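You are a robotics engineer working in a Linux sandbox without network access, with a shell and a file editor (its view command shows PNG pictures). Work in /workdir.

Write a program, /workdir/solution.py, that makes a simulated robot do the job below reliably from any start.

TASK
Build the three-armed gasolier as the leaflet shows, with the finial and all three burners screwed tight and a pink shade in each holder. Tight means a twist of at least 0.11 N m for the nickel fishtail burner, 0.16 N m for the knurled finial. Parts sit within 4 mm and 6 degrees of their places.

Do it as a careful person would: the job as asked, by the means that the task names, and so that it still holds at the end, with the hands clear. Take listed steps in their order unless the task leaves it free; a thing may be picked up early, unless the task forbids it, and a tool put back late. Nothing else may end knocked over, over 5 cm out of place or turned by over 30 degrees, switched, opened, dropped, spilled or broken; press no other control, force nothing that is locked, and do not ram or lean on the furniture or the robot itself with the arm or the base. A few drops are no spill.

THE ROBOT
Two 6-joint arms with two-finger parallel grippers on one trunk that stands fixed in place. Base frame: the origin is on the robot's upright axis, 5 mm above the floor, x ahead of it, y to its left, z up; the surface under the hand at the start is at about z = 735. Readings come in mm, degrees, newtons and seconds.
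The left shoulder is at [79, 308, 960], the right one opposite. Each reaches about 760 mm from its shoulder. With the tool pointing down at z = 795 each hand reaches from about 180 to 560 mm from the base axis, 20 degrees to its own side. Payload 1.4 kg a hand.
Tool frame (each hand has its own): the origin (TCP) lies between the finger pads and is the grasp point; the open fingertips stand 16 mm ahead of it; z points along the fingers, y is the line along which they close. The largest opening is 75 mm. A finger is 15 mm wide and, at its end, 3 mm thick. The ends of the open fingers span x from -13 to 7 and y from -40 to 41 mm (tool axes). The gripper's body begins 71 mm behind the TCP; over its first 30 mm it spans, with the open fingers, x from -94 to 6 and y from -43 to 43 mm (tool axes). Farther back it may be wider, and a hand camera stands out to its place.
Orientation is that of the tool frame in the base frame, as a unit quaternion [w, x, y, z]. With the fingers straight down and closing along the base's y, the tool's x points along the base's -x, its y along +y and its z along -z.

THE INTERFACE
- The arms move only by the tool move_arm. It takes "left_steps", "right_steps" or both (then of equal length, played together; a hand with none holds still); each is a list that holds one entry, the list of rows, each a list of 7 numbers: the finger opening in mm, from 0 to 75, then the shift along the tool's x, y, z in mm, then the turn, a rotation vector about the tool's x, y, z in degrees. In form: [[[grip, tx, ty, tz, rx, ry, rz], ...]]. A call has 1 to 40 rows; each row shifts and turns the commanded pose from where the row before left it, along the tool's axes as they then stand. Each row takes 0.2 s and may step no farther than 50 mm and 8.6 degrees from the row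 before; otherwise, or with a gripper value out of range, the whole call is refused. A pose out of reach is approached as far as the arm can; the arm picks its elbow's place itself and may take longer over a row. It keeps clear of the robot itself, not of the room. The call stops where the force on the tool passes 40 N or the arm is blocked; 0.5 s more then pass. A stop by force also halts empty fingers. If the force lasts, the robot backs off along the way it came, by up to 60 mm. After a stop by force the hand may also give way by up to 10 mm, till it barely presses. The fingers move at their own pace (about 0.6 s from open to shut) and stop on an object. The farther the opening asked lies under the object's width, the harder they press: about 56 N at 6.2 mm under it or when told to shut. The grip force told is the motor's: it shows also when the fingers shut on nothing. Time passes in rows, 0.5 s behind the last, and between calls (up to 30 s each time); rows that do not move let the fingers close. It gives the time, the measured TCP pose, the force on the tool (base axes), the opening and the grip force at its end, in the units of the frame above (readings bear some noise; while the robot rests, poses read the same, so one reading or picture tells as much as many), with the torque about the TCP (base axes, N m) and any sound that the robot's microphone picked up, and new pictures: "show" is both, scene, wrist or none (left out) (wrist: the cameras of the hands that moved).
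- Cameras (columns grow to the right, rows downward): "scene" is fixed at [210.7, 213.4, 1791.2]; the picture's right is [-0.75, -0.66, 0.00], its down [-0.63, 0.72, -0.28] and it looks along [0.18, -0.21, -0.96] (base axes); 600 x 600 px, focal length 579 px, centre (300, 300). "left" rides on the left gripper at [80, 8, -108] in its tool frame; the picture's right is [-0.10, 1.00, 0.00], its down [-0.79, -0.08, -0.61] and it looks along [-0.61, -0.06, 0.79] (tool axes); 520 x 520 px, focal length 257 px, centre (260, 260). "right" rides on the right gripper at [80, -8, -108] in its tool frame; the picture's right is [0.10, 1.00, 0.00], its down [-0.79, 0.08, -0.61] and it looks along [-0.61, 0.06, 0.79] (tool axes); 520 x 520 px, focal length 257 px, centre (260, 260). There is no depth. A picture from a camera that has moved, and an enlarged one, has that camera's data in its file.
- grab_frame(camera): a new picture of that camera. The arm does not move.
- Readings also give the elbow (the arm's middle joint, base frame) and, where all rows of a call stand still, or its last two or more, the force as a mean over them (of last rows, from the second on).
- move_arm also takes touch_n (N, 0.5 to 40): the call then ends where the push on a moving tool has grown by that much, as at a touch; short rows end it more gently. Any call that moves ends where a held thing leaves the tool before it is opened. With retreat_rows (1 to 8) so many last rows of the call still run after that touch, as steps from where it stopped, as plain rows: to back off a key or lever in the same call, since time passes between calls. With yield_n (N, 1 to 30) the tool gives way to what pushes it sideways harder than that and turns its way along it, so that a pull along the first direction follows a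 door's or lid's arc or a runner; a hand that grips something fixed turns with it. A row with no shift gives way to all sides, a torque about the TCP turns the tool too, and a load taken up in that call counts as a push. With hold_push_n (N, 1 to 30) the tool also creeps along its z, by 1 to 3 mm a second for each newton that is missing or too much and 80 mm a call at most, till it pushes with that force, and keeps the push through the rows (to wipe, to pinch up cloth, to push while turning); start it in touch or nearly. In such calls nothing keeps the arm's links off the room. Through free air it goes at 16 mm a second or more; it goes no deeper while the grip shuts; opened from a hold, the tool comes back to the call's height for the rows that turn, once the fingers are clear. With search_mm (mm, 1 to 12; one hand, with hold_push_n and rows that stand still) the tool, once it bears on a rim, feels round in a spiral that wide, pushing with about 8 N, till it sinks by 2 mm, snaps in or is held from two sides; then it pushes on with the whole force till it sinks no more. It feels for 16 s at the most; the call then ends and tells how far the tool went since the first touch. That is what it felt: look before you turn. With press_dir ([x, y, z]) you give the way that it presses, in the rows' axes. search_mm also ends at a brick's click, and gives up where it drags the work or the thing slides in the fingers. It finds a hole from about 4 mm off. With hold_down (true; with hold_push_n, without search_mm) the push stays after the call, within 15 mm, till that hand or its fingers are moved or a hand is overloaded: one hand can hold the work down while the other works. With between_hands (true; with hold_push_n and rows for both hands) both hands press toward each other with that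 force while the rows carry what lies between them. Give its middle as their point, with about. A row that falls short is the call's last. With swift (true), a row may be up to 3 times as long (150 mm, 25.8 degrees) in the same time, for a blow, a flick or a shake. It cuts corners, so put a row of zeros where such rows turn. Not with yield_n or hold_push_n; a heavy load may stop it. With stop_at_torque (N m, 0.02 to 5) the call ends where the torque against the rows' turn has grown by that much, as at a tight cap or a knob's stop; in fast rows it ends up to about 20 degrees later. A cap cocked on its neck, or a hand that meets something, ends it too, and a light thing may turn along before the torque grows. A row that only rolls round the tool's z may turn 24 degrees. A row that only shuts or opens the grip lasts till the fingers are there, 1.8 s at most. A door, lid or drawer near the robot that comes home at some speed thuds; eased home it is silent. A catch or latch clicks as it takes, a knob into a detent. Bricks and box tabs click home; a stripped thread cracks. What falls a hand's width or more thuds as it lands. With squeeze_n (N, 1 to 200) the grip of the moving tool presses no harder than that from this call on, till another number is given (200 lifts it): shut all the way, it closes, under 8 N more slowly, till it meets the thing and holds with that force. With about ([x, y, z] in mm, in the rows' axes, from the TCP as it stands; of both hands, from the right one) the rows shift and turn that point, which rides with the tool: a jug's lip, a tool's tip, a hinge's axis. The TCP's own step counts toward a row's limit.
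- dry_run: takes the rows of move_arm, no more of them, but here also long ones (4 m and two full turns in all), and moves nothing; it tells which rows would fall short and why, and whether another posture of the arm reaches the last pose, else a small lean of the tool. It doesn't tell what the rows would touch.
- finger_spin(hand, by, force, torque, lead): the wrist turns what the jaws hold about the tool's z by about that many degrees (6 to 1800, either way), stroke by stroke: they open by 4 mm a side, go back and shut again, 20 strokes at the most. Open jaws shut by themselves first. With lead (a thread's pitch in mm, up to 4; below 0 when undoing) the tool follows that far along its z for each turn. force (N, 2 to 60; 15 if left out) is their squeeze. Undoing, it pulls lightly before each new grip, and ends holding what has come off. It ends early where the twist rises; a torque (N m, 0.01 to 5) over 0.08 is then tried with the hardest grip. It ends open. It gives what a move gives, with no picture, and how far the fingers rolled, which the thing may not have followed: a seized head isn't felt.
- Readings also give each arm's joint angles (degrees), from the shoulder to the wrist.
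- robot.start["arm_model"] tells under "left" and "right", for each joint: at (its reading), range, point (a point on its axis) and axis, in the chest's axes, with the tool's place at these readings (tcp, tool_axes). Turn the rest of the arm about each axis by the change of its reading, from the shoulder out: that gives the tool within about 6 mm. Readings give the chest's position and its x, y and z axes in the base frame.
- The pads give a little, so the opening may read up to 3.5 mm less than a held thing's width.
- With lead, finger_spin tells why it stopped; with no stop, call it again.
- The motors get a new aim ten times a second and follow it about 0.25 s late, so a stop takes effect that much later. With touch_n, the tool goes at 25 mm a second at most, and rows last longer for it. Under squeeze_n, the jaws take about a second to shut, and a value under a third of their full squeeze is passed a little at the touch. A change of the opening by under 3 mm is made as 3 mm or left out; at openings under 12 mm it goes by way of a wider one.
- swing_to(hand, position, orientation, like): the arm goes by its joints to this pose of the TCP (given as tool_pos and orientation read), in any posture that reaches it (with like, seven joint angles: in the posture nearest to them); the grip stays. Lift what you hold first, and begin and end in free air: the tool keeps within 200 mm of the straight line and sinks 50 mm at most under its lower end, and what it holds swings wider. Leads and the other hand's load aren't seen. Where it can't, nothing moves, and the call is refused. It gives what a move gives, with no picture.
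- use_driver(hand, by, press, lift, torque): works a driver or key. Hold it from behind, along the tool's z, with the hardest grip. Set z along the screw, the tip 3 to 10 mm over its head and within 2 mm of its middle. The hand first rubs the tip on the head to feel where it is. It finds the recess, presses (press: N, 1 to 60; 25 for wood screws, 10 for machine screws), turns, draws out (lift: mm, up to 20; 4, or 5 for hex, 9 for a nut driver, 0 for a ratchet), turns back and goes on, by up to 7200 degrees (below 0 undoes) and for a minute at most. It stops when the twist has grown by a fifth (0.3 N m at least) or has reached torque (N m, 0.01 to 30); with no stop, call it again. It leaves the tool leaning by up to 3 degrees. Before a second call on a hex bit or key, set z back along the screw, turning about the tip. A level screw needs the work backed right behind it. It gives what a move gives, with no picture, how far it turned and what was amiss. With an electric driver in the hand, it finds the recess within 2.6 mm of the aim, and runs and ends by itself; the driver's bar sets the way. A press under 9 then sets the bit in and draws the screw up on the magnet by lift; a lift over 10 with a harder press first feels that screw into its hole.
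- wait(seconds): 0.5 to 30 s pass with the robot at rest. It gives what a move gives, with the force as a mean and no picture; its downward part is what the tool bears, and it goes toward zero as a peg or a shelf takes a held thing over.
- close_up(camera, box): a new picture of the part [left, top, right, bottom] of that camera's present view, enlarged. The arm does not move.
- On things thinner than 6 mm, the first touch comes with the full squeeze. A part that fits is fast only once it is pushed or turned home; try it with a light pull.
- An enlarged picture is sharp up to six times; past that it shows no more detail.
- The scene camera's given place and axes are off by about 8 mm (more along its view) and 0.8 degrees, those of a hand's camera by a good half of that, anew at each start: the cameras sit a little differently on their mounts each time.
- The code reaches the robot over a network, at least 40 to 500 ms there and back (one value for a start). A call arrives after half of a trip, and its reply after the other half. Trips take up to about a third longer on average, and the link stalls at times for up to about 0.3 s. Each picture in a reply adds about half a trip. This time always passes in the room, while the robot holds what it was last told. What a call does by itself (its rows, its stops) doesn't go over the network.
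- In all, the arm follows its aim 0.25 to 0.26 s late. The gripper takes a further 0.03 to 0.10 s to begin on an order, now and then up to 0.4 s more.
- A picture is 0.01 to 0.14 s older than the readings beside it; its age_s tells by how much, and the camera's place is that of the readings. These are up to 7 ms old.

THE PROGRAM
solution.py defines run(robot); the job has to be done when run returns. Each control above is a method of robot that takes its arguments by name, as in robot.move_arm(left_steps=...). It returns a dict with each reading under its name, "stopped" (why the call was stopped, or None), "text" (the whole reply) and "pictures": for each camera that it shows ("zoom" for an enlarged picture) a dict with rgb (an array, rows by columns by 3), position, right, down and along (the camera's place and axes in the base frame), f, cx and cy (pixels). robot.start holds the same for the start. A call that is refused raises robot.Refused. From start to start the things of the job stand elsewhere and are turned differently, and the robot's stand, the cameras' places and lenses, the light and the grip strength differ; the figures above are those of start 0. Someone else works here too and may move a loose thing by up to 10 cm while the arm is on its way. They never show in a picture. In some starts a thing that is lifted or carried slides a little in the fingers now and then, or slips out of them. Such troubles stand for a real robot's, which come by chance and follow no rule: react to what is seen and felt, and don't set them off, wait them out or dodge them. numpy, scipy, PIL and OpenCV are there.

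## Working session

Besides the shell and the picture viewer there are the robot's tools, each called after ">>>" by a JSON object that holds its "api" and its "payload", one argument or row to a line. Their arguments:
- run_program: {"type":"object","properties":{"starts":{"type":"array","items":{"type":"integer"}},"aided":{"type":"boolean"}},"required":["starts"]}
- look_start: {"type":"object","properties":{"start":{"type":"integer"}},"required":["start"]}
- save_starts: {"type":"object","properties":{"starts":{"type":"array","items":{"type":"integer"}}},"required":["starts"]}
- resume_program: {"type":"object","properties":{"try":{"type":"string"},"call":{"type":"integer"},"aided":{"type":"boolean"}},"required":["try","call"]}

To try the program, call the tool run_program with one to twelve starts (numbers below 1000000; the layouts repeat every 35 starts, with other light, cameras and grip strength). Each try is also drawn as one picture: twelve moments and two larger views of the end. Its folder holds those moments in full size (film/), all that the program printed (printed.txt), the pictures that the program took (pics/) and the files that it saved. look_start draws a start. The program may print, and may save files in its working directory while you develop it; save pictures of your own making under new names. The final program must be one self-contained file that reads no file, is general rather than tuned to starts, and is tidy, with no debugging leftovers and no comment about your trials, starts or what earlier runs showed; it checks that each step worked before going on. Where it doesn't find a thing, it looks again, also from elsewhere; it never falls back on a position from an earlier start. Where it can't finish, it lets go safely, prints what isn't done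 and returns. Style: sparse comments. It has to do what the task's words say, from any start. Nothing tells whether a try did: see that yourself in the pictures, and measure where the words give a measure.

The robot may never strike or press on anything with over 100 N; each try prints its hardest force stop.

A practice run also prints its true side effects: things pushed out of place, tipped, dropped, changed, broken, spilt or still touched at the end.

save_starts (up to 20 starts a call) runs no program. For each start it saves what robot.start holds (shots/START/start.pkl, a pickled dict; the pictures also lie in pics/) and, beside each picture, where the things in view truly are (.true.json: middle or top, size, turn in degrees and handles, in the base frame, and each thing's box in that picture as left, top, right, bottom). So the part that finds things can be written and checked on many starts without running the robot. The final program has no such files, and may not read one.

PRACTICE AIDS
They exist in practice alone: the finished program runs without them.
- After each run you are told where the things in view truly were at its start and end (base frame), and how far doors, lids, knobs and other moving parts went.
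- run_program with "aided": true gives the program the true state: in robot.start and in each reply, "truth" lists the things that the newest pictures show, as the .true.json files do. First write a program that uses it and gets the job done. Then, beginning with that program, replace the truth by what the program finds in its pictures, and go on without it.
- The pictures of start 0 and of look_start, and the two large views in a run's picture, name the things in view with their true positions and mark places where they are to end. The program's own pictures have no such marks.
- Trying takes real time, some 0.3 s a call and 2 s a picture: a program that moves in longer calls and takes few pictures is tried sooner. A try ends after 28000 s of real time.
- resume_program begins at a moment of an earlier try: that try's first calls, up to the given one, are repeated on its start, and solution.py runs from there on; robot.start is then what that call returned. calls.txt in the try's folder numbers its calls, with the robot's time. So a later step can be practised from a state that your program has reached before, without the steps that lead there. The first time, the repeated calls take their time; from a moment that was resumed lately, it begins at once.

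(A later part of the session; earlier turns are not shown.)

```bash
cd /workdir && cat src/motion.py
```

```text
# ---- Moving. The soft joints stick; shaking the aim to and fro lets them slide to where they are meant to be.

SHAKE = np.array([0.7, 1.7, -1.5, 1.0, 1.0, 1.2])
JOINT_SAG = np.array([0, -0.04, -0.23, 0.09, 0, 0])
JOINT_GIVE = np.degrees(1e-3 / np.array([80, 80, 80, 10, 10, 10]))  # degrees to the N mm


class Trouble(Exception):
    """A step did not go as planned."""


def clearance(world, hand, T, width, load=None, ignore=(), extra=(), alone=False):
    """The room that is left round an arm, and round what it holds, at each of some tool poses."""
    centres, radii = hand.gripper(width)
    tips = np.flatnonzero(centres[:, 2] > 0)
    if load:
        skin = apply(load.local, load.shape.skin(load.shape.radius / 3))
        centres, radii = np.vstack([centres, skin]), np.r_[radii, np.ones(len(skin))]
    links, sizes = hand.balls(hand.solve(T)[0])
    X, r = np.concatenate([apply(T, centres), links[:, 4:]], 1).astype('f4'), np.r_[radii, sizes[4:]]
    gap = np.minimum(X[..., 2] - world.ground(X, 3) - r, 40)
    if alone:
        gap[:, tips] *= 6  # fingertips may come close to the table
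    wide = np.flatnonzero(radii > 12)
    gap[:, wide] = np.minimum(gap[:, wide], np.linalg.norm(X[:, wide, None] - links[:, None, :5], axis=3).min(2)
                              - radii[wide] - sizes[0])
    solids = [(t.shape, t.T) for t in world.things + list(extra)
              if t is not load and t not in ignore and t.kind not in BOARDS]
    solids += [(RACK_SOCKETS, world.one('rack').T)] + [(s, np.eye(4)) for s in TRUNK]
    low, high, room = X.min((0, 1)), X.max((0, 1)), world.room
    for shape, at in solids + [(s, room) for s in FURNITURE]:
        middle = apply(at, shape.middle)
        if np.linalg.norm(middle - np.clip(middle, low, high)) < shape.radius + 80:
            x = (X - at[:3, 3].astype('f4')) @ at[:3, :3].astype('f4')
            out = np.abs(x - shape.middle.astype('f4')) - (shape.high - shape.middle).astype('f4')
            near = np.maximum(np.maximum(out[..., 0], out[..., 1]), out[..., 2]) < gap + r
            if near.any():
                gap[near] = np.minimum(gap[near], shape.distance(x[near]) - r[np.nonzero(near)[1]])
    if alone:
        return gap.min(1)
    other = world.other(hand)
    (a, ra), (b, rb) = other.gripper(other.width), other.balls()
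    a, ra = np.vstack([apply(other.T, a[::3]), b]), np.r_[ra[::3] + 15, rb]
    apart = cdist(X[:, ::2].reshape(-1, 3), a) - ra
    return np.minimum(gap.min(1), (apart.min(1).reshape(len(X), -1) - r[::2] - 10).min(1))


def fill_in(joints, step):
    legs = [np.linspace(a, b, int(np.abs((b - a) * (1, 1, 1, 0.6, 0.5, 0.35)).max() / step) + 2)[1:]
            for a, b in zip(joints, joints[1:])]
    return np.vstack([joints[0]] + legs)


def find_path(world, hand, goal, width, ignore=()):
    """Joint angles on a clear way to a tool pose. What the hand holds stays low and over the table."""
    load, rng = world.held(hand), np.random.default_rng(world.looks)
    start, end, ends = hand.joints, hand.solve(goal)[0], np.array([hand.T, goal])
    tight = clearance(world, hand, ends, width, load, ignore) - 2

    def lifted(T, z):
        for inward in range(0, 200, 20):
            q, margin = hand.solve(pose(None, inward * unit((hand.parent.place - T[:3, 3]) * (1, 1, 0)))
                                   @ raised(T, max(0, z - T[2, 3])))
            if margin > 1:
                break
        return np.clip(q, Q_LOW + hand.offset + 1, Q_HIGH + hand.offset - 1)

    def ways():
        yield [start, end]
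        for z in ends[:, 2, 3].min() + np.array([25, 50, 75, 100, 130, 160, 200, 250]):
            yield [start, lifted(ends[0], z), lifted(goal, z), end]
        for n in range(120):
            a, b = (lifted(T, T[2, 3] + rng.uniform(0, 60 + n)) for T in ends)
            via = (a + b) / 2 + rng.normal(size=6) * (1, 1, 1, 1, 1, 2) * (4 + n / 6)
            yield [start, a, np.clip(via, Q_LOW + 8, Q_HIGH - 8), b, end]

    best = -np.inf, None
    for n, way in enumerate(ways()):
        T = hand.poses(fill_in(way, 1.5))
        near = np.linalg.norm(T[:, None, :3, 3] - ends[:, :3, 3], axis=2)
        gap, x = clearance(world, hand, T, width, load, ignore), apply(inv(world.room), T[:, :3, 3])[:, 0]
        spare = (gap - np.minimum((tight + 0.15 * near).min(1), 22)).min()
        if load:
            spare = min(spare, (x.min() + 8 - min(x[0], x[-1], TABLE_EDGE + 60)) / 4)
        if spare > best[0] and (gap > np.minimum((tight + 0.1 * np.maximum(near - 40, 0)).min(1), 7)).all():
            best = spare, way
        if best[0] > -max(n - 6, 0) ** 0.6:
            break
    if best[1] is None:
        raise Trouble('no clear way for the %s hand' % hand.name)
    return best[1]


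class Rig:
    """The robot, and what it knows."""

    def __init__(self, robot):
        self.robot, self.world, self.reply = robot, World(), robot.start
        self.world.read(robot.start)
        self.hands = list(self.world.hands.values())
        for hand in self.hands:
            hand.aim, hand.grip, hand.sag, hand.parked = self.reading(hand), 75.0, JOINT_SAG, False

    def reading(self, hand):
        w, x, y, z = self.reply[hand.name + '_orientation']
        return pose(Rotation.from_quat([x, y, z, w]).as_matrix(), self.reply[hand.name + '_tool_pos'])

    def call(self, control, **arguments):
        try:
            self.reply = getattr(self.robot, control)(**arguments)
        except self.robot.Refused as refusal:
            raise Trouble(str(refusal))
        self.world.read(self.reply)
        return self.reply['stopped']

    def aim_afresh(self, hand):
        """Rows count from the commanded pose, which is unknown after a stop; this sets it to where the hand is."""
        hand.aim, hand.weight = self.reading(hand), 0.0
        with suppress(Trouble):
            self.call('swing_to', hand=hand.name, **{name: list(self.reply[hand.name + key]) for name, key in (
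                ('position', '_tool_pos'), ('orientation', '_orientation'), ('like', '_joint angles'))})

    def play(self, hand, joints, weight=None, **options):
        """Sends the arm through these true joint angles, one row each."""
        joints = [q - hand.error(q - hand.offset) for q in joints]
        weights = np.linspace(hand.weight, hand.weight if weight is None else weight, len(joints))
        give = np.outer(weights, np.cross(hand.axes, hand.local[:3, 3] - hand.points)[:, 2] * JOINT_GIVE)
        rows, hand.weight = [], weights[-1]
        for T in arm_frames(hand.name, np.clip(joints + hand.sag + give, Q_LOW, Q_HIGH))[2]:
            whole = step_to(np.zeros(3), inv(hand.aim) @ T)
            for left in range(1 + int(max(np.linalg.norm(whole[:3]) / 49, np.linalg.norm(whole[3:]) / 8.5)), 0, -1):
                step = step_to(np.zeros(3), inv(hand.aim) @ T) / left
                rows.append([hand.grip, *step[:3].round(1).tolist(), *step[3:].round(2).tolist()])
                hand.aim = hand.aim @ pose(rot(rows[-1][4:]), rows[-1][1:4])
        hand.parked = False
        for first in range(0, len(rows), 40):
            stopped = self.call('move_arm', **{hand.name + '_steps': [rows[first:first + 40]]}, **options)
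            if stopped:
                break
        if stopped or np.abs(joints[-1] - hand.q).max() > 8:
            self.aim_afresh(hand)
            raise Trouble(stopped or 'the %s arm fell short' % hand.name)
        return joints[-1] - hand.q

    def set_grip(self, hand, width, **options):
        hand.grip = float(np.clip(width, 0, 75))
        if self.call('move_arm', **{hand.name + '_steps': [[[hand.grip] + [0] * 6]]}, **options):
            self.aim_afresh(hand)

    def travel(self, hand, goal, width=None, ignore=()):
        if width is not None:
            hand.grip = float(min(width, 75))
        way = find_path(self.world, hand, goal, max(hand.width, hand.grip), ignore)
        joints = fill_in(way, 0.25)
        T = hand.poses(joints)
        turns = np.linalg.norm(rotvec(T[:-1, :3, :3].transpose(0, 2, 1) @ T[1:, :3, :3]), axis=1)
        rows = np.maximum(np.linalg.norm(np.diff(T[:, :3, 3], axis=0), axis=1) / 36, turns / 7.5)
        from_ends = np.minimum(np.cumsum(rows), np.cumsum(rows[::-1])[::-1])
        time = np.cumsum(rows * np.maximum(1, 2.5 - from_ends))
        self.play(hand, joints[1 + np.searchsorted(time, np.linspace(0, time[-1], int(time[-1]) + 2)[1:])])

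    def glide(self, hand, goal, shake=0.8, free=True, speed=6.0, rows=10, weight=None):
        """Goes straight to a tool pose and settles there. Free means that nothing is touched."""
        start = hand.T
        step = step_to(np.zeros(3), inv(start) @ goal)
        n = int(max(np.linalg.norm(step[:3]), 2 * np.linalg.norm(step[3:])) / speed) + 1
        shares = np.minimum(np.arange(1, n + rows + 2) / n, 1)
        joints, margin = hand.solve(np.array([start @ about(np.zeros(3), s * step) for s in shares]))
        if margin[-1] < -3:
            raise Trouble('out of reach')
        size = np.r_[np.full(n, shake), np.linspace(shake, min(shake, 0.3), rows), 0]
        short = self.play(hand, joints + np.outer(size * (-1.0) ** np.arange(len(size)), SHAKE), weight)
        if free and shake > 0.6:
            hand.sag = np.clip(hand.sag + short - 0.7 * np.clip(short, -0.3, 0.3), -2, 2)

    def settle(self, hand, goal):
        for _ in range(5):
            self.glide(hand, goal, rows=12)
            log('off', (hand.T - goal)[:3, 3], 10 * (hand.solve(goal)[0] - hand.joints), 10 * hand.lash, 10 * hand.sag)
            if np.linalg.norm((hand.T - goal)[:2, 3]) < 0.6:
                break

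    def look(self, camera, centre=None, size=None, box=None):
        """Studies a new picture: the whole view, or enlarged to show so many mm round a point."""
        world = self.world
        if centre is not None:
            whole, X = self.lenses[camera], apply(inv(world.cameras[camera].T), centre)
            if not whole.shows(X):
                return None
            side = int(np.clip(size * whole.f / X[2], whole.size / 6, whole.size))
            corner = np.clip(whole.pixels(X) - side / 2, 0, whole.size - side).astype(int)
            box = [*corner.tolist(), *(corner + side).tolist()] if side < 0.9 * whole.size else None
        reply = self.robot.close_up(camera=camera, box=box) if box else self.robot.grab_frame(camera=camera)
        view = world.view(camera, *reply['pictures'].values())
        view.study()
        return view

    @cached_property
    def lenses(self):
        return {name: Picture(p['rgb'], p['f'], (p['cx'], p['cy'])) for name, p in self.robot.start['pictures'].items()}

    def inspect(self, things, cameras=('scene',) + HANDS, around=None):
        """Looks closely at some things with each camera that has a fair sight of them."""
        world = self.world
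        for name in sorted(cameras, key=lambda name: np.linalg.norm(world.cameras[name].place - things[0].place)):
            points = np.vstack([apply(t.T, t.shape.skin(t.shape.radius / 4)) for t in things])
            points = points if around is None else points[np.linalg.norm(points - around, axis=1) < 95]
            view = View(world, world.cameras[name], self.lenses[name])
            if view.unhidden(points, [t for t in world.things if t not in things]).mean() > 0.35:
                middle = (points.min(0) + points.max(0)) / 2
                across = (points - middle) @ turning(UP, unit(middle - view.camera.place))[:, :2]
                self.look(name, middle, max(2.2 * np.linalg.norm(across, axis=1).max() + 30, 130))

    def viewpoint(self, hand, point, distance, cost=None, height=110):
        """A clear tool pose from which the hand's camera sees a point from about that distance."""
        world, rng, n = self.world, np.random.default_rng(self.world.looks), 4000
        outward = point - hand.parent.place
        heading = np.degrees(np.arctan2(outward[1], outward[0]))
        R = (rot(np.outer(heading + rng.uniform(-30, 30, n), UP)) @ rot(np.outer(rng.uniform(-60, 20, n), (0, 1, 0)))
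             @ rot(np.outer(rng.uniform(-130, 130, n), UP)) @ rot(np.outer(rng.uniform(-35, 35, n), (0, 1, 0)))
             @ tool_rotation(0))
        mount, far = world.cameras[hand.name].local, distance * rng.uniform(0.85, 1.5, n)
        rays = unit(np.column_stack([rng.uniform(-0.6, 0.6, n), rng.uniform(-0.75, -0.35, n), np.ones(n)]))
        T = np.tile(np.eye(4), (n, 1, 1))
        T[:, :3, :3], T[:, :3, 3] = R, point - (R @ apply(mount, rays * far[:, None])[..., None])[..., 0]
        (q, margin), eyes = hand.solve(T), (T @ mount)[:, :3, 3]
        costs = (np.linalg.norm((q - hand.joints) * (1, 1, 1, 0.5, 0.5, 0.4), axis=1) / 150 + far / distance
                 + (cost(T) if cost else unit(point - eyes)[:, 2]))
        order = [i for i in np.argsort(costs) if margin[i] > 5 and T[i, 2, 3] > world.level + height][:150]
        things = [t for t in world.things if t.shape.distance(apply(inv(t.T), point)) > 15]
        for i in np.array(order)[clearance(world, hand, T[order], hand.width, world.held(hand)) > 30] if order else ():
            if world.in_sight(eyes[i], point[None], things, [world.other(hand)])[0]:
                return T[i]
        raise Trouble('no place to look from')

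    def scan(self, camera, points):
        """Looks over those of these points on the table that a camera can see. Gives the others."""
        world = self.world
        view = View(world, world.cameras[camera], self.lenses[camera])
        left = view.unhidden(points, world.all('leaflet', 'stand', 'shade')) & (unit(points - view.camera.place)[:, 2] < (-0.2 if camera == 'scene' else -0.45))
        hidden = points[~left]
        while left.any():
            apart = cdist(*[unit(points[left] - view.camera.place)] * 2)
            together = apart * np.linalg.norm(points[left] - view.camera.place, axis=1)[:, None] < 160
            best = np.argmax(together.sum(1) * together[:, apart.sum(1).argmax()])
            self.look(camera, points[left][best], 400)
            left[left] = ~together[best]
        return hidden

    def take_stock(self):
        """Looks over the table, and from nearer where that is not enough, till every part is known."""
        world = self.world
        grid = np.stack(np.meshgrid(np.arange(TABLE_EDGE + 15, 330, 40), np.arange(-560, 560, 40), 20), -1).reshape(-1, 3)
        grid = apply(world.room, grid)
        grid, world.hints, visited = grid[world.at_work(grid)], world.hints[-3:], [np.zeros(3)]
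        self.scan('scene', grid)
        unseen = self.scan('right', self.scan('left', grid))
        for _ in range(16):
            for thing in world.loose() + world.all('stand'):
                if thing in world.things and thing.belief < 1.3:
                    self.inspect([thing])
            if not any(map(world.lacking, COUNT)):
                return
            unseen = unseen if len(unseen) else grid
            leads = [t.place for t in world.loose() if t.belief < 1.3 and world.lacking(t.kind)]
            leads += [point for kind, point in world.hints if world.lacking(kind)]
            leads = np.array([point for point in leads if cdist([point], visited).min() > 40])
            places = leads if len(leads) else unseen
            visited.append(places[(cdist(places, places) < 110).sum(1).argmax()])
            unseen = unseen[np.linalg.norm(unseen - visited[-1], axis=1) > 45]
            hand = min(self.hands, key=lambda h: np.linalg.norm(h.parent.place - visited[-1]))
            with suppress(Trouble):
                self.travel(hand, self.viewpoint(hand, visited[-1], 270, height=170))
                self.look(hand.name, visited[-1], 300)
                unseen = self.scan(hand.name, unseen)

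    def wake(self):
        """Finds the boards, which give the frame for everything else on the table."""
        world = self.world
        views = [world.view(name, self.robot.start['pictures'][name]) for name in HANDS + ('scene',)]
        for view in views[:2]:
            view.find_fingers()
        for turn in (0, 25, -50):
            if turn:
                for hand in self.hands:
                    self.play(hand, [hand.joints + (0, 0, 0, 0, 0, turn)])
                views = [world.view(name, self.robot.grab_frame(camera=name)['pictures'][name]) for name in world.cameras]
            if world.find_boards(views):
                for view in views:
                    view.study()
                return
        raise Trouble('the parts boards are not to be seen')

    def park(self, hand):
        """Takes a hand to its own side, from where it watches the stand."""
        world = self.world

        def cost(T):
            ends = apply(T, [(0, 0, 0), (90, 0, -110), (-90, 0, -70), (-44, 0, -200)])
            y = SIDE[hand.name] * ends[..., 1]
            return (np.maximum(330 - np.linalg.norm((ends - stand.place)[..., :2], axis=2).min(1), 0)
                    + np.maximum(290 - y.min(1), 0) + 0.3 * abs(T[:, 2, 3] - world.level - 220)) / 30

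        if not hand.parked:
            stand = world.one('stand')
            distance = np.linalg.norm(stand.place - (290, 430 * SIDE[hand.name], 1080))
            self.travel(hand, self.viewpoint(hand, stand.place + 50 * UP, 0.85 * distance, cost, 170), 75)
            hand.parked = True
```

```bash
cd /workdir && cat src/plan.py
```

```text
# ---- Planning: by which hands, grasps and stops on the table a part gets to its seat.

Grasp = namedtuple('Grasp', 'T centre width cost angle')
Choice = namedtuple('Choice', 'cost T width')
Step = namedtuple('Step', 'hand grasp goal last cost')
SCREWED = ('finial', 'burner')
HOVER = 40.0


class Seat(Node):
    """Where a part belongs; depth is how far it slides on."""

    def __init__(self, kind, parent, local, depth):
        super().__init__(local, parent)
        self.kind, self.depth, self.part, self.done, self.tries = kind, depth, None, False, 0
        self.clear = SHAPES['burner'].high[2] if kind == 'shade' else depth


def grasp_family(centre, width, reaches, angles, yaw=0):
    return [Grasp(pose(tool_rotation(yaw, a), centre) @ pose(None, (0, 0, reach - 15.5)), np.array(centre, float), width,
                  cost, a) for reach, cost in reaches for a in angles]


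@lru_cache(None)
def grasps(kind):
    """Reaches say how far the fingertips pass the gripped point, each with its cost."""
    steep, any_way = range(-50, 61, 10), range(-120, 121, 10)
    if kind == 'arm':
        return [g for yaw in (0, 180) for g in grasp_family((0, 0, 33), 14.5, [(6, 0)], steep, yaw)
                + grasp_family((20, 0, 31.5), 8.7, [(7, 3)], steep, yaw)
                + grasp_family((STUD_OUT, 0, 40), 22, [(5, 3)], any_way, yaw + 90)]
    height, width, reaches, angles = {
        'stand': (112, 5.5, [(12, 0)], steep), 'cover': (6.5, 58, [(4.3, 0), (2.3, 1.5)], steep),
        'holder': (12, 51, [(7, 0), (3, 1.5)], steep), 'shade': (38, 57.2, [(9, 0), (3, 1.5)], any_way),
        'finial': (9, 24.1, [(5.5, 0), (2.5, 2)], any_way), 'burner': (21, 19.7, [(5, 0), (2, 2)], any_way)}[kind]
    return grasp_family((0, 0, height), width, reaches, angles)


def screw_grasp(kind):
    return next(g for g in grasps(kind) if g.angle == 0)


def levelled(T):
    """The same pose of a round part, with its y axis level."""
    y = unit(np.cross(UP, T[:3, 2]) + [0, 1e-7, 0])
    return pose(np.column_stack([np.cross(y, T[:3, 2]), y, T[:3, 2]]), T[:3, 3])


def spins(step):
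    return np.array([pose(rot([0, 0, a])) for a in range(0, 360, step)])


def tipped(kind, grasp):
    """A part that is held at a flat angle is let go on the edge of its foot, and rights itself."""
    camera_side, wedge_side, most = {'finial': (45, 28, 27), 'burner': (52, 36, 12), 'shade': (60, 45, 8)}.get(kind, (0,) * 3)
    angle = np.clip(grasp.angle - np.clip(grasp.angle, -wedge_side, camera_side), -most, most)
    return resting(kind, rot([0, angle, 0]), np.zeros(3)), abs(angle) / 10


def resting(kind, R, spot):
    shape = SHAPES[kind]
    return pose(R, spot - R @ shape.middle * (1, 1, 0) - (shape.corners @ R[2]).min() * UP)


def rate_poses(world, hand, T, widths, lift, **more):
    """The cost of working at each tool pose and rising from it, and the best of some openings there."""
    margin = np.minimum(hand.solve(T)[1], hand.solve(raised(T, lift))[1] + 1)
    costs, best = np.full(len(T), np.inf), np.zeros(len(T))
    live = (margin > 2) & (T[:, 2, 2] < -0.2)
    for extra, width in enumerate(widths):
        centres, radii = hand.gripper(width)
        i = np.flatnonzero(live)
        i = i[(T[i, 2, :3] @ centres.T + T[i, 2, 3:] - radii).min(1, initial=np.inf) > world.level]
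        gap = np.full(len(i), np.inf)
        for height in (0, 0.4 * lift, lift):
            if len(i):
                gap = np.minimum(gap, clearance(world, hand, raised(T[i], height), width, alone=True, **more))
                i, gap = i[gap > 0.5], gap[gap > 0.5]
        cost = 0.5 * extra + 3 / (margin[i] - 1) + 5 / gap + 2 * (1 + T[i, 2, 2])
        best[i[cost < costs[i]]], costs[i] = width, np.minimum(cost, costs[i])
        live[i[gap > 4]] = False
    return costs, best


def choices(world, hand, kind, at, among=None, lift=HOVER, setting=False, step=15, **more):
    """For each grasp, the best tool pose at which to take or leave a part that has this pose."""
    among = among or grasps(kind)
    at, turns = (levelled(at), spins(step)) if kind in ROUND else (at, spins(360))
    lean = [tipped(kind, g) if setting and at[2, 2] > 0.99 else (np.eye(4), 0) for g in among]
    T = at @ turns @ np.array([L @ g.T for g, (L, _) in zip(among, lean)])[:, None]
    costs, widths = np.zeros((2, *T.shape[:2]))
    for width in {g.width for g in among}:
        same = np.array([g.width == width for g in among])
        rated = rate_poses(world, hand, T[same].reshape(-1, 4, 4), (min(width + 20, 75), width + 8), lift, **more)
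        costs[same], widths[same] = np.reshape(rated, (2, same.sum(), -1))
    return [Choice(c.min() + extra, t[c.argmin()], w[c.argmin()]) for c, t, w, (_, extra) in zip(costs, T, widths, lean)]


def swing(world, hand, seat, held, ignore=()):
    """The tool pose from which the longest clear clockwise stroke round a screw begins, and its degrees."""
    T = seat.T @ spins(10)[::-1] @ held
    clear = rate_poses(world, hand, T, [36], seat.depth + 15, ignore=ignore)[0] < 4
    runs = [np.argmin(np.roll(clear, -i)) for i in range(len(T))]
    return T[np.argmax(runs)], 10.0 * (max(runs) - 1)


def free_spots(world, part, keep_off):
    """Level places with room round them: some for both hands, then some for each."""
    x = np.stack(np.meshgrid(np.arange(TABLE_EDGE + 55, 200, 12), np.arange(-500, 400, 12), 0), -1).reshape(-1, 3)
    x, size = apply(world.room, x), min(part.shape.radius, 35)
    x[:, 2] = world.ground(x, size + 5)
    things = [t for t in world.all('leaflet', 'nipple', *COUNT) if t is not part] + keep_off
    taken = np.vstack([apply(t.T, t.shape.skin(20)) for t in things] + [apply(world.one('rack').T, RACK_SOCKETS.skin(20))])
    room = cKDTree(taken[:, :2]).query(x[:, :2])[0] - size
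    fit = (x[:, 2] == world.ground(x, -size - 5)) & (room > 20) & (PLATE.distance(x + 90 * UP) > 88)
    x, crowding = x[fit], 1500 / room[fit]
    reach = np.array([np.linalg.norm((x - h.parent.place)[:, :2], axis=1) for h in world.hands.values()])
    spots, near = [], np.linalg.norm(x - part.place, axis=1) / 6
    for cost in (reach.max(0), abs(reach[0] - 310) + near, abs(reach[1] - 310) + near,
                 np.maximum(reach[0] - 140, reach[1]), np.maximum(reach[0], reach[1] - 140), reach.max(0)):
        if len(x):
            spots.append(x[np.argmin(cost + crowding)])
            crowding = crowding + 200 * (np.linalg.norm(x - spots[-1], axis=1) < 45)
    return spots


def next_step(world, part, seat, keep_off, shunned, aside=False):
    """The first move of the cheapest way to the seat. Aside asks for a way that begins with a stop on the table."""
    kind, hands, among = part.kind, list(world.hands.values()), grasps(part.kind)

    def costs(at, **more):
        return np.array([[c.cost for c in choices(world, hand, kind, at, **more)] for hand in hands])

    def stop(R, spot):
        at = resting(kind, R, spot)
        more = dict(ignore=[part], extra=[Thing(kind, at)], step=30 if R[2, 2] > 0.9 else 180)
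        taking = costs(at, **more)
        leaving = costs(at, setting=True, **more) if R[2, 2] > 0.9 and kind in SCREWED + ('shade',) else taking
        return at, taking, leaving + (R[2, 2] < 0.9) + 3 * (kind == 'arm')

    own = 3 + np.array([[g.cost + 1.5 * shunned.count((hand, id(g))) for g in among] for hand in hands])
    never = np.full(own.shape, np.inf)
    seated = costs(seat.T, lift=seat.clear + 15, ignore=[part, seat.part], extra=[Thing(kind, seat.T)])
    if kind in SCREWED:
        strokes = np.array([[swing(world, hand, seat, screw_grasp(kind).T, [part])[1]] for hand in hands])
        seated += np.where((strokes > 55) & [g.angle == 0 for g in among], 2 - strokes / 110, np.inf)
    nodes, spots = [(part.T, costs(part.T), never), (seat.T, never, seated)], None
    lying = min(rest_turns(kind), key=lambda R: np.linalg.norm(R[2] - (part.T if kind == 'arm' else levelled(part.T))[2, :3]))
    if kind in ('finial', 'shade') and lying[2, 2] < 0.9:
        lying = rest_turns(kind)[1]
    for enough in (9.5, 15, np.inf):
        links = np.array([[taking + own + leaving for _, _, leaving in nodes] for _, taking, _ in nodes])
        links[0, 1] += np.inf if aside else 0
        to_go = np.where(np.arange(len(nodes)) == 1, 0, np.inf)
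        for _ in range(3):
            to_go = np.minimum(to_go, (links.min((2, 3)) + to_go).min(1))
        total = links[0] + to_go[:, None, None]
        if total.min() < enough:
            node, hand, grasp = np.unravel_index(total.argmin(), total.shape)
            return Step(hands[hand], among[grasp], nodes[node][0], node == 1, total.min())
        if spots is None:
            spots = free_spots(world, part, keep_off)
            yaws = range(0, 360, 90) if kind == 'arm' else [0]
            nodes += [stop(rot([0, 0, a]) @ rest_turns(kind)[0], spot) for spot in spots for a in yaws]
        elif lying[2, 2] < 0.9 and enough < np.inf:
            nodes += [stop(rot([0, 0, a]) @ lying, spot) for spot in spots[:3] for a in range(0, 360, 45)]
    return None


def stand_site(world, seats):
    """A pose for the stand at which the hands can work straight down on every screw, and few parts are in the way."""
    stand, room = world.one('stand'), world.room
    sites = np.array([stand.T] + [pose(rot([0, 0, a]) @ stand.T[:3, :3], apply(room, (x, y, 0)))
                                  for x in range(-100, 90, 15) for y in range(-75, 76, 15) for a in range(-60, 61, 15)])
    screws = apply(sites, [apply(inv(stand.T), s.place) for s in seats if s.kind in SCREWED])
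    reach = np.min([np.linalg.norm((screws - h.parent.place)[..., :2], axis=2) for h in world.hands.values()], 0)
    ahead, moved = apply(inv(room), screws)[..., 0], np.linalg.norm(sites[:, :3, 3] - stand.T[:3, 3], axis=1)
    over = np.stack([reach - 435, 235 - reach, TABLE_EDGE + 70 - ahead, ahead - 150, 250 - screws[..., 0]])
    costs = (np.maximum(over, 0) ** 2).sum((0, 2)) / 150 + moved / 150 + 2 * (moved > 0)
    costs += 1 - sites[:, :3, 0] @ stand.T[:3, 0]
    foot = np.vstack([stand.shape.corners[::5], apply(world.one('nipple').local, SHAPES['nipple'].corners)])
    costs[1:] += 1000 * (world.ground(apply(sites[1:], foot), 8).max(1) > world.level)
    for part in world.loose():
        apart = np.linalg.norm((sites[:, :3, 3] - part.place)[:, :2], axis=1) - part.shape.radius
        costs += 6 * (apart < 85) if part.kind == 'arm' else np.clip((150 - apart) / 60, 0, 1)
    return sites[costs.argmin()]


def seats_of(stand):
    """All seats, in the leaflet's order."""
    arms = [Seat('arm', stand, S, SOCKET_TOP - SOCKET_FLOOR) for S in SOCKETS]
    hub, cup = SOCKET_FLOOR + BLOCK_TOP, STUD_FLOOR + HOLDER_FLOOR
    on_rod = [Seat(kind, stand, pose(None, z * UP), ROD_TOP - z) for kind, z in (('cover', hub), ('finial', hub + COVER_TOP))]
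    return arms + on_rod + [
        Seat(kind, arm, pose(None, (STUD_OUT, 0, z)), depth)
        for kind, z, depth in (('holder', STUD_FLOOR, STUD_TOP - STUD_FLOOR), ('burner', cup, STUD_TOP - cup), ('shade', cup, 12))
        for arm in arms]
```

```bash
cd /workdir && cat src/skills.py
```

```text
# ---- Handling the parts.

SQUEEZE = {'stand': 200, 'arm': 200, 'cover': 200, 'finial': 200, 'holder': 40, 'burner': 200, 'shade': 30}
STAND_WEIGHT, PRESS = 11.0, 2.5
PECKS = [(0, 0), (0, 0), (1.2, 0), (-0.6, 1), (-0.6, -1), (0, 0), (-1.8, 0), (0.9, 1.6), (0.9, -1.6)]
LEAD, TIGHT = {'finial': 1.0, 'burner': 1.25}, {'finial': 0.16, 'burner': 0.11}


def miss(part, T):
    """How far a part is from a pose: across, above, and in degrees."""
    step = step_to(np.zeros(3), inv(part.nearest(T)) @ part.T)
    return np.array([np.hypot(*step[:2]), step[2], np.linalg.norm(step[3:])])


def present_grasp(part):
    T = inv(part.local)
    if part.kind in ROUND:
        T = pose(rot([0, 0, np.degrees(np.arctan2(T[0, 1], T[1, 1]))])) @ T
    return part.grasp._replace(T=T)


def screwed(seat, T, degrees):
    return seat.T @ pose(rot([0, 0, -degrees]), -degrees / 360 * LEAD[seat.kind] * UP) @ inv(seat.T) @ T


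class Fitter(Rig):
    def tool_for(self, part, T):
        return part.nearest(T) @ inv(part.local)

    def check_on(self, hand, thing, *more):
        """Looks whether a thing is still where it was, and at what lies round it."""
        before, was = self.world.looks, thing.T
        self.look(hand.name, thing.place, 330)
        self.inspect([thing, *more])
        if thing.seen <= before or thing not in self.world.things:
            thing.missed, thing.belief = self.world.looks, thing.belief - 0.8
            raise Trouble('the %s is not where it was' % thing.kind)
        across, above, turned = miss(thing, was)
        return np.hypot(across, above) < 15 and turned < 12

    def reach_for(self, hand, part, T, width):
        """Brings the open fingers to either side of a part."""
        world, local = self.world, inv(part.T) @ T
        self.park(world.other(hand))
        self.travel(hand, raised(T, HOVER), width)
        if not self.check_on(hand, part):
            raise Trouble('the %s has moved' % part.kind)
        if clearance(world, hand, np.array([raised(part.T @ local, z) for z in (0, 15)]), width, alone=True).min() < -1.5:
            raise Trouble('no room to grip the %s' % part.kind)
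        self.glide(hand, raised(part.T @ local, 0.7 * HOVER), rows=6)
        for shake in (0.6, 0.65, 0.65):
            self.glide(hand, part.T @ local, shake, speed=4, rows=7)
            self.inspect([part], [hand.name])
            off = np.linalg.norm((part.T @ local - hand.T)[:3, 3])
            if off > 12 or part not in world.things:
                raise Trouble('the %s has moved' % part.kind)
            if off < 1.3:
                break

    def take(self, hand, part, grasp, choice):
        world = self.world
        self.reach_for(hand, part, choice.T, choice.width)
        self.set_grip(hand, 0, squeeze_n=SQUEEZE[part.kind])
        if not -4.5 < hand.width - grasp.width < 3:
            self.set_grip(hand, choice.width)
            world.loosen(part, (3, 3, 3, 8, 8, 8))
            raise Trouble('the %s was not gripped' % part.kind)
        world.attach(part, hand)
        centre = apply(part.local, grasp.centre)
        part.local, part.grasp = pose(None, (0, -centre[1], 0)) @ part.local, grasp
        world.loosen(part, (0.7, 0.5, 0.7, 1.5, 1.5, 1.5), hand.T @ pose(None, centre))

    def rise(self, hand, by=HOVER):
        self.glide(hand, raised(hand.T, by), 0.5, speed=4, rows=1, weight=0.0)

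    def pick(self, hand, part, grasp):
        self.take(hand, part, grasp, choices(self.world, hand, part.kind, part.T, [grasp])[0])
        self.rise(hand)
        self.feel(hand, part)
        self.inspect([part])

    def feel(self, hand, part):
        """Makes sure that a part is still held, and allows for its sliding."""
        if hand.width < 0.25 * part.grasp.width:
            raise Trouble('the %s has slipped out' % part.kind)
        self.world.loosen(part, (0.25, 0.05, 0.25, 0.2, 0.5, 0.2), hand.T @ pose(None, (0, 0, 9)))

    def room_for(self, hand, part, goal, lift=HOVER, seat=None):
        """The tool's pose and opening for leaving a held part at a pose."""
        choice = choices(self.world, hand, part.kind, goal, [present_grasp(part)], lift - 10, not seat, ignore=[part])[0]
        if seat and part.kind in SCREWED:
            T, degrees = swing(self.world, hand, seat, inv(part.local), [part])
            choice = Choice(0 if degrees > 45 else np.inf, T, choice.width)
        return choice

    def carry(self, hand, part, goal, lift=HOVER, seat=None):
        choice = self.room_for(hand, part, goal, lift, seat)
        if np.isinf(choice.cost):
            raise Trouble('no room to leave the %s' % part.kind)
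        self.travel(hand, raised(choice.T, lift))
        self.feel(hand, part)
        return choice

    def let_go(self, hand, part, width, parent=None):
        self.world.attach(part, parent)
        self.world.loosen(part, (1, 1, 1.5, 2, 2, 2))
        self.set_grip(hand, width)

    def set_down(self, hand, part, goal):
        world = self.world
        choice = self.carry(hand, part, goal)
        self.look(hand.name, goal[:3, 3], 330)
        self.inspect([part])
        corners = apply(choice.T @ part.local, part.shape.corners)
        T = raised(choice.T, world.ground(goal[None, :3, 3])[0] - corners[:, 2].min())
        if clearance(world, hand, raised(T, 3)[None], hand.width, part, alone=True)[0] < 0:
            raise Trouble('no room to leave the %s' % part.kind)
        self.glide(hand, raised(T, 10), rows=6)
        self.glide(hand, raised(T, -1.5), 0.5, False, 2, 5)
        self.set_grip(hand, hand.width + 6)
        self.let_go(hand, part, choice.width)
        self.rise(hand)
        world.put(part, None, part.nearest(goal), (4, 4, 2, 4, 4, 4))
        part.searches = 0
        self.check_on(hand, part)

    def insert(self, hand, part, seat):
        """Lines a held part up over its seat and lowers it on. Gives the opening with which to leave it."""
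        base = seat.parent
        over = lambda height, x=0, y=0: seat.T @ pose(None, (x, y, seat.depth + height))
        for _ in range(3):
            choice = self.carry(hand, part, seat.T, seat.clear + 25, seat)
            if self.check_on(hand, base, part):
                break
        for aside in PECKS:
            for _ in range(3):
                self.glide(hand, self.tool_for(part, over(6)), rows=6, weight=0.0)
                self.feel(hand, part)
                self.inspect([part, base], around=over(0)[:3, 3])
                across, _, turned = miss(part, over(6))
                log('miss', miss(part, over(0)), np.sqrt(np.diag(self.world.covariance(part, base))))
                if across < 2.5 and turned < 2:
                    break
                if np.isinf(self.room_for(hand, part, seat.T, 25, seat).cost):
                    raise Trouble('the %s has slid in the fingers' % part.kind)
            self.settle(hand, self.tool_for(part, over(3, *aside)))
            self.glide(hand, self.tool_for(part, over(-2, *aside)), 0.55, False, 1.2, 1)
            self.glide(hand, self.tool_for(part, over(-2, *aside)), 0.7, False, 10, 10, -PRESS)
            log('peck', miss(part, over(0)), self.reply[hand.name + '_wrist_force'])
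            if miss(part, over(0))[1] < -2.5:
                break
        else:
            raise Trouble('the %s does not go on' % part.kind)
        depth = 8 if part.kind in SCREWED else seat.depth + 2.5
        self.glide(hand, self.tool_for(part, over(-depth)), 0.6, False, 2.5, 6, 0.0)
        log('home', miss(part, seat.T), self.reply[hand.name + '_wrist_force'])
        return choice.width

    def roll(self, hand, seat, start, degrees, shake=0.55, weight=0.0):
        """Turns the tool clockwise round a screw, following its thread."""
        T = np.array([screwed(seat, start, a) for a in np.linspace(0, degrees, int(abs(degrees) / (8 - 2 * shake)) + 2)])
        size = np.r_[np.full(len(T) - 1, shake), 0] * (-1.0) ** np.arange(len(T))
        self.play(hand, hand.solve(T)[0] + np.outer(size, SHAKE), weight)

    def start_thread(self, hand, part, seat):
        start = self.tool_for(part, seat.T @ pose(None, miss(part, seat.T)[1] * UP))
        degrees = swing(self.world, hand, seat, inv(part.local), [part])[1]
        self.roll(hand, seat, start, max(degrees - 10, 0), weight=-PRESS)
        self.let_go(hand, part, part.grasp.width + 12, seat.parent)

    def regrip(self, hand, seat, squeeze):
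        """Opens, rolls back and grips the screwed part again. Gives the tool's pose and the stroke's length."""
        world, part, grasp = self.world, seat.part, screw_grasp(seat.kind)
        self.set_grip(hand, grasp.width + 12)
        world.loosen(part, (0.1, 0.1, 0.7, 0.3, 0.3, 0))
        self.inspect([part, seat.parent], HANDS, part.place)
        across, above, turned = miss(part, seat.T)
        log('stroke', miss(part, seat.T), truth_of(part.kind, part.place))
        if across > 3 or turned > 9 or above > seat.depth or part.seen < world.looks - 5:
            raise Trouble('the %s is not on its thread' % part.kind)
        T, degrees = swing(world, hand, seat, raised(grasp.T, max(above, 0)), [part])
        if degrees < 30:
            raise Trouble('no room to turn the %s' % part.kind)
        back = (rotvec(T[:3, :3].T @ hand.T[:3, :3])[2] + 60) % 360 - 60
        self.roll(hand, seat, screwed(seat, raised(T, 1), back), -back, 0.3)
        self.glide(hand, T, 0.7, rows=6)
        self.set_grip(hand, 0, squeeze_n=squeeze)
        if abs(hand.width - grasp.width) > 3.5:
            raise Trouble('the %s was not gripped' % part.kind)
        return T, degrees

    def screw(self, hand, seat):
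        """Runs a part down with a grip that slips before it can turn the stand, then tightens it by degrees."""
        part, base, tight, heights, twists = seat.part, self.world.one('stand'), TIGHT[seat.kind], [], []
        for _ in range(30):
            T, degrees = self.regrip(hand, seat, 22)
            self.roll(hand, seat, T, degrees)
            heights.append(miss(part, seat.T)[1])
            if heights[-1] < degrees / 360 * LEAD[seat.kind] or len(heights) > 3 and heights[-4] - heights[-1] < degrees / 360:
                break
        if heights[-1] > 2.5:
            raise Trouble('the %s does not run down its thread' % part.kind)
        for _ in range(5):
            T, degrees = self.regrip(hand, seat, 200)
            was = base.T
            for angle in np.arange(11, degrees, 11):
                self.glide(hand, screwed(seat, T, angle), 0.6, False, 12, 6)
                twists.append(seat.T[:3, 2] @ self.reply[hand.name + '_wrist_torque'])
                felt = np.convolve(twists, np.ones(3) / 3)[:len(twists)]
                if felt[-1] > 0.6 * tight:
                    self.inspect([base], [hand.name])
                log('twist', twists[-1].round(2), miss(base, was), truth_of(part.kind, part.place))
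                if felt[-1] > 1.45 * tight or (felt > tight).sum() > 5 or felt.max() > tight and miss(base, was)[2] > 4:
                    return self.set_grip(hand, hand.width + 14)
        raise Trouble('the %s does not get tight' % part.kind)

    def move_stand(self, site):
        world, stand = self.world, self.world.one('stand')
        T = np.array([stand.T @ turn @ g.T for g in grasps('stand') for turn in spins(15)])
        shift = step_to(np.zeros(3), inv(stand.T) @ site)
        stops = [stand.T @ about(np.zeros(3), share * shift) @ inv(stand.T) for share in (0.5, 1)]
        costs = np.array([rate_poses(world, hand, T, [30], HOVER)[0]
                          + sum(rate_poses(world, hand, stop @ T, [30], HOVER, ignore=[stand])[0] for stop in stops)
                          for hand in self.hands])
        if np.isinf(costs.min()):
            raise Trouble('no room to grip the stand')
        hand = self.hands[costs.min(1).argmin()]
        self.take(hand, stand, grasps('stand')[0], Choice(0, T[costs.min(0).argmin()], 30))
        self.glide(hand, self.tool_for(stand, raised(stand.T, 5)), 0.6, False, 1, 8, STAND_WEIGHT)
        self.glide(hand, self.tool_for(stand, raised(site, 5)), 0.6, False, 5, 4)
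        log('stand', miss(stand, site), self.reply[hand.name + '_wrist_force'], truth_of('stand', stand.place))
        self.glide(hand, self.tool_for(stand, raised(site, -1)), 0.6, False, 1, 8, 0.0)
        self.let_go(hand, stand, 30)
        self.rise(hand)
        self.check_on(hand, stand)
```

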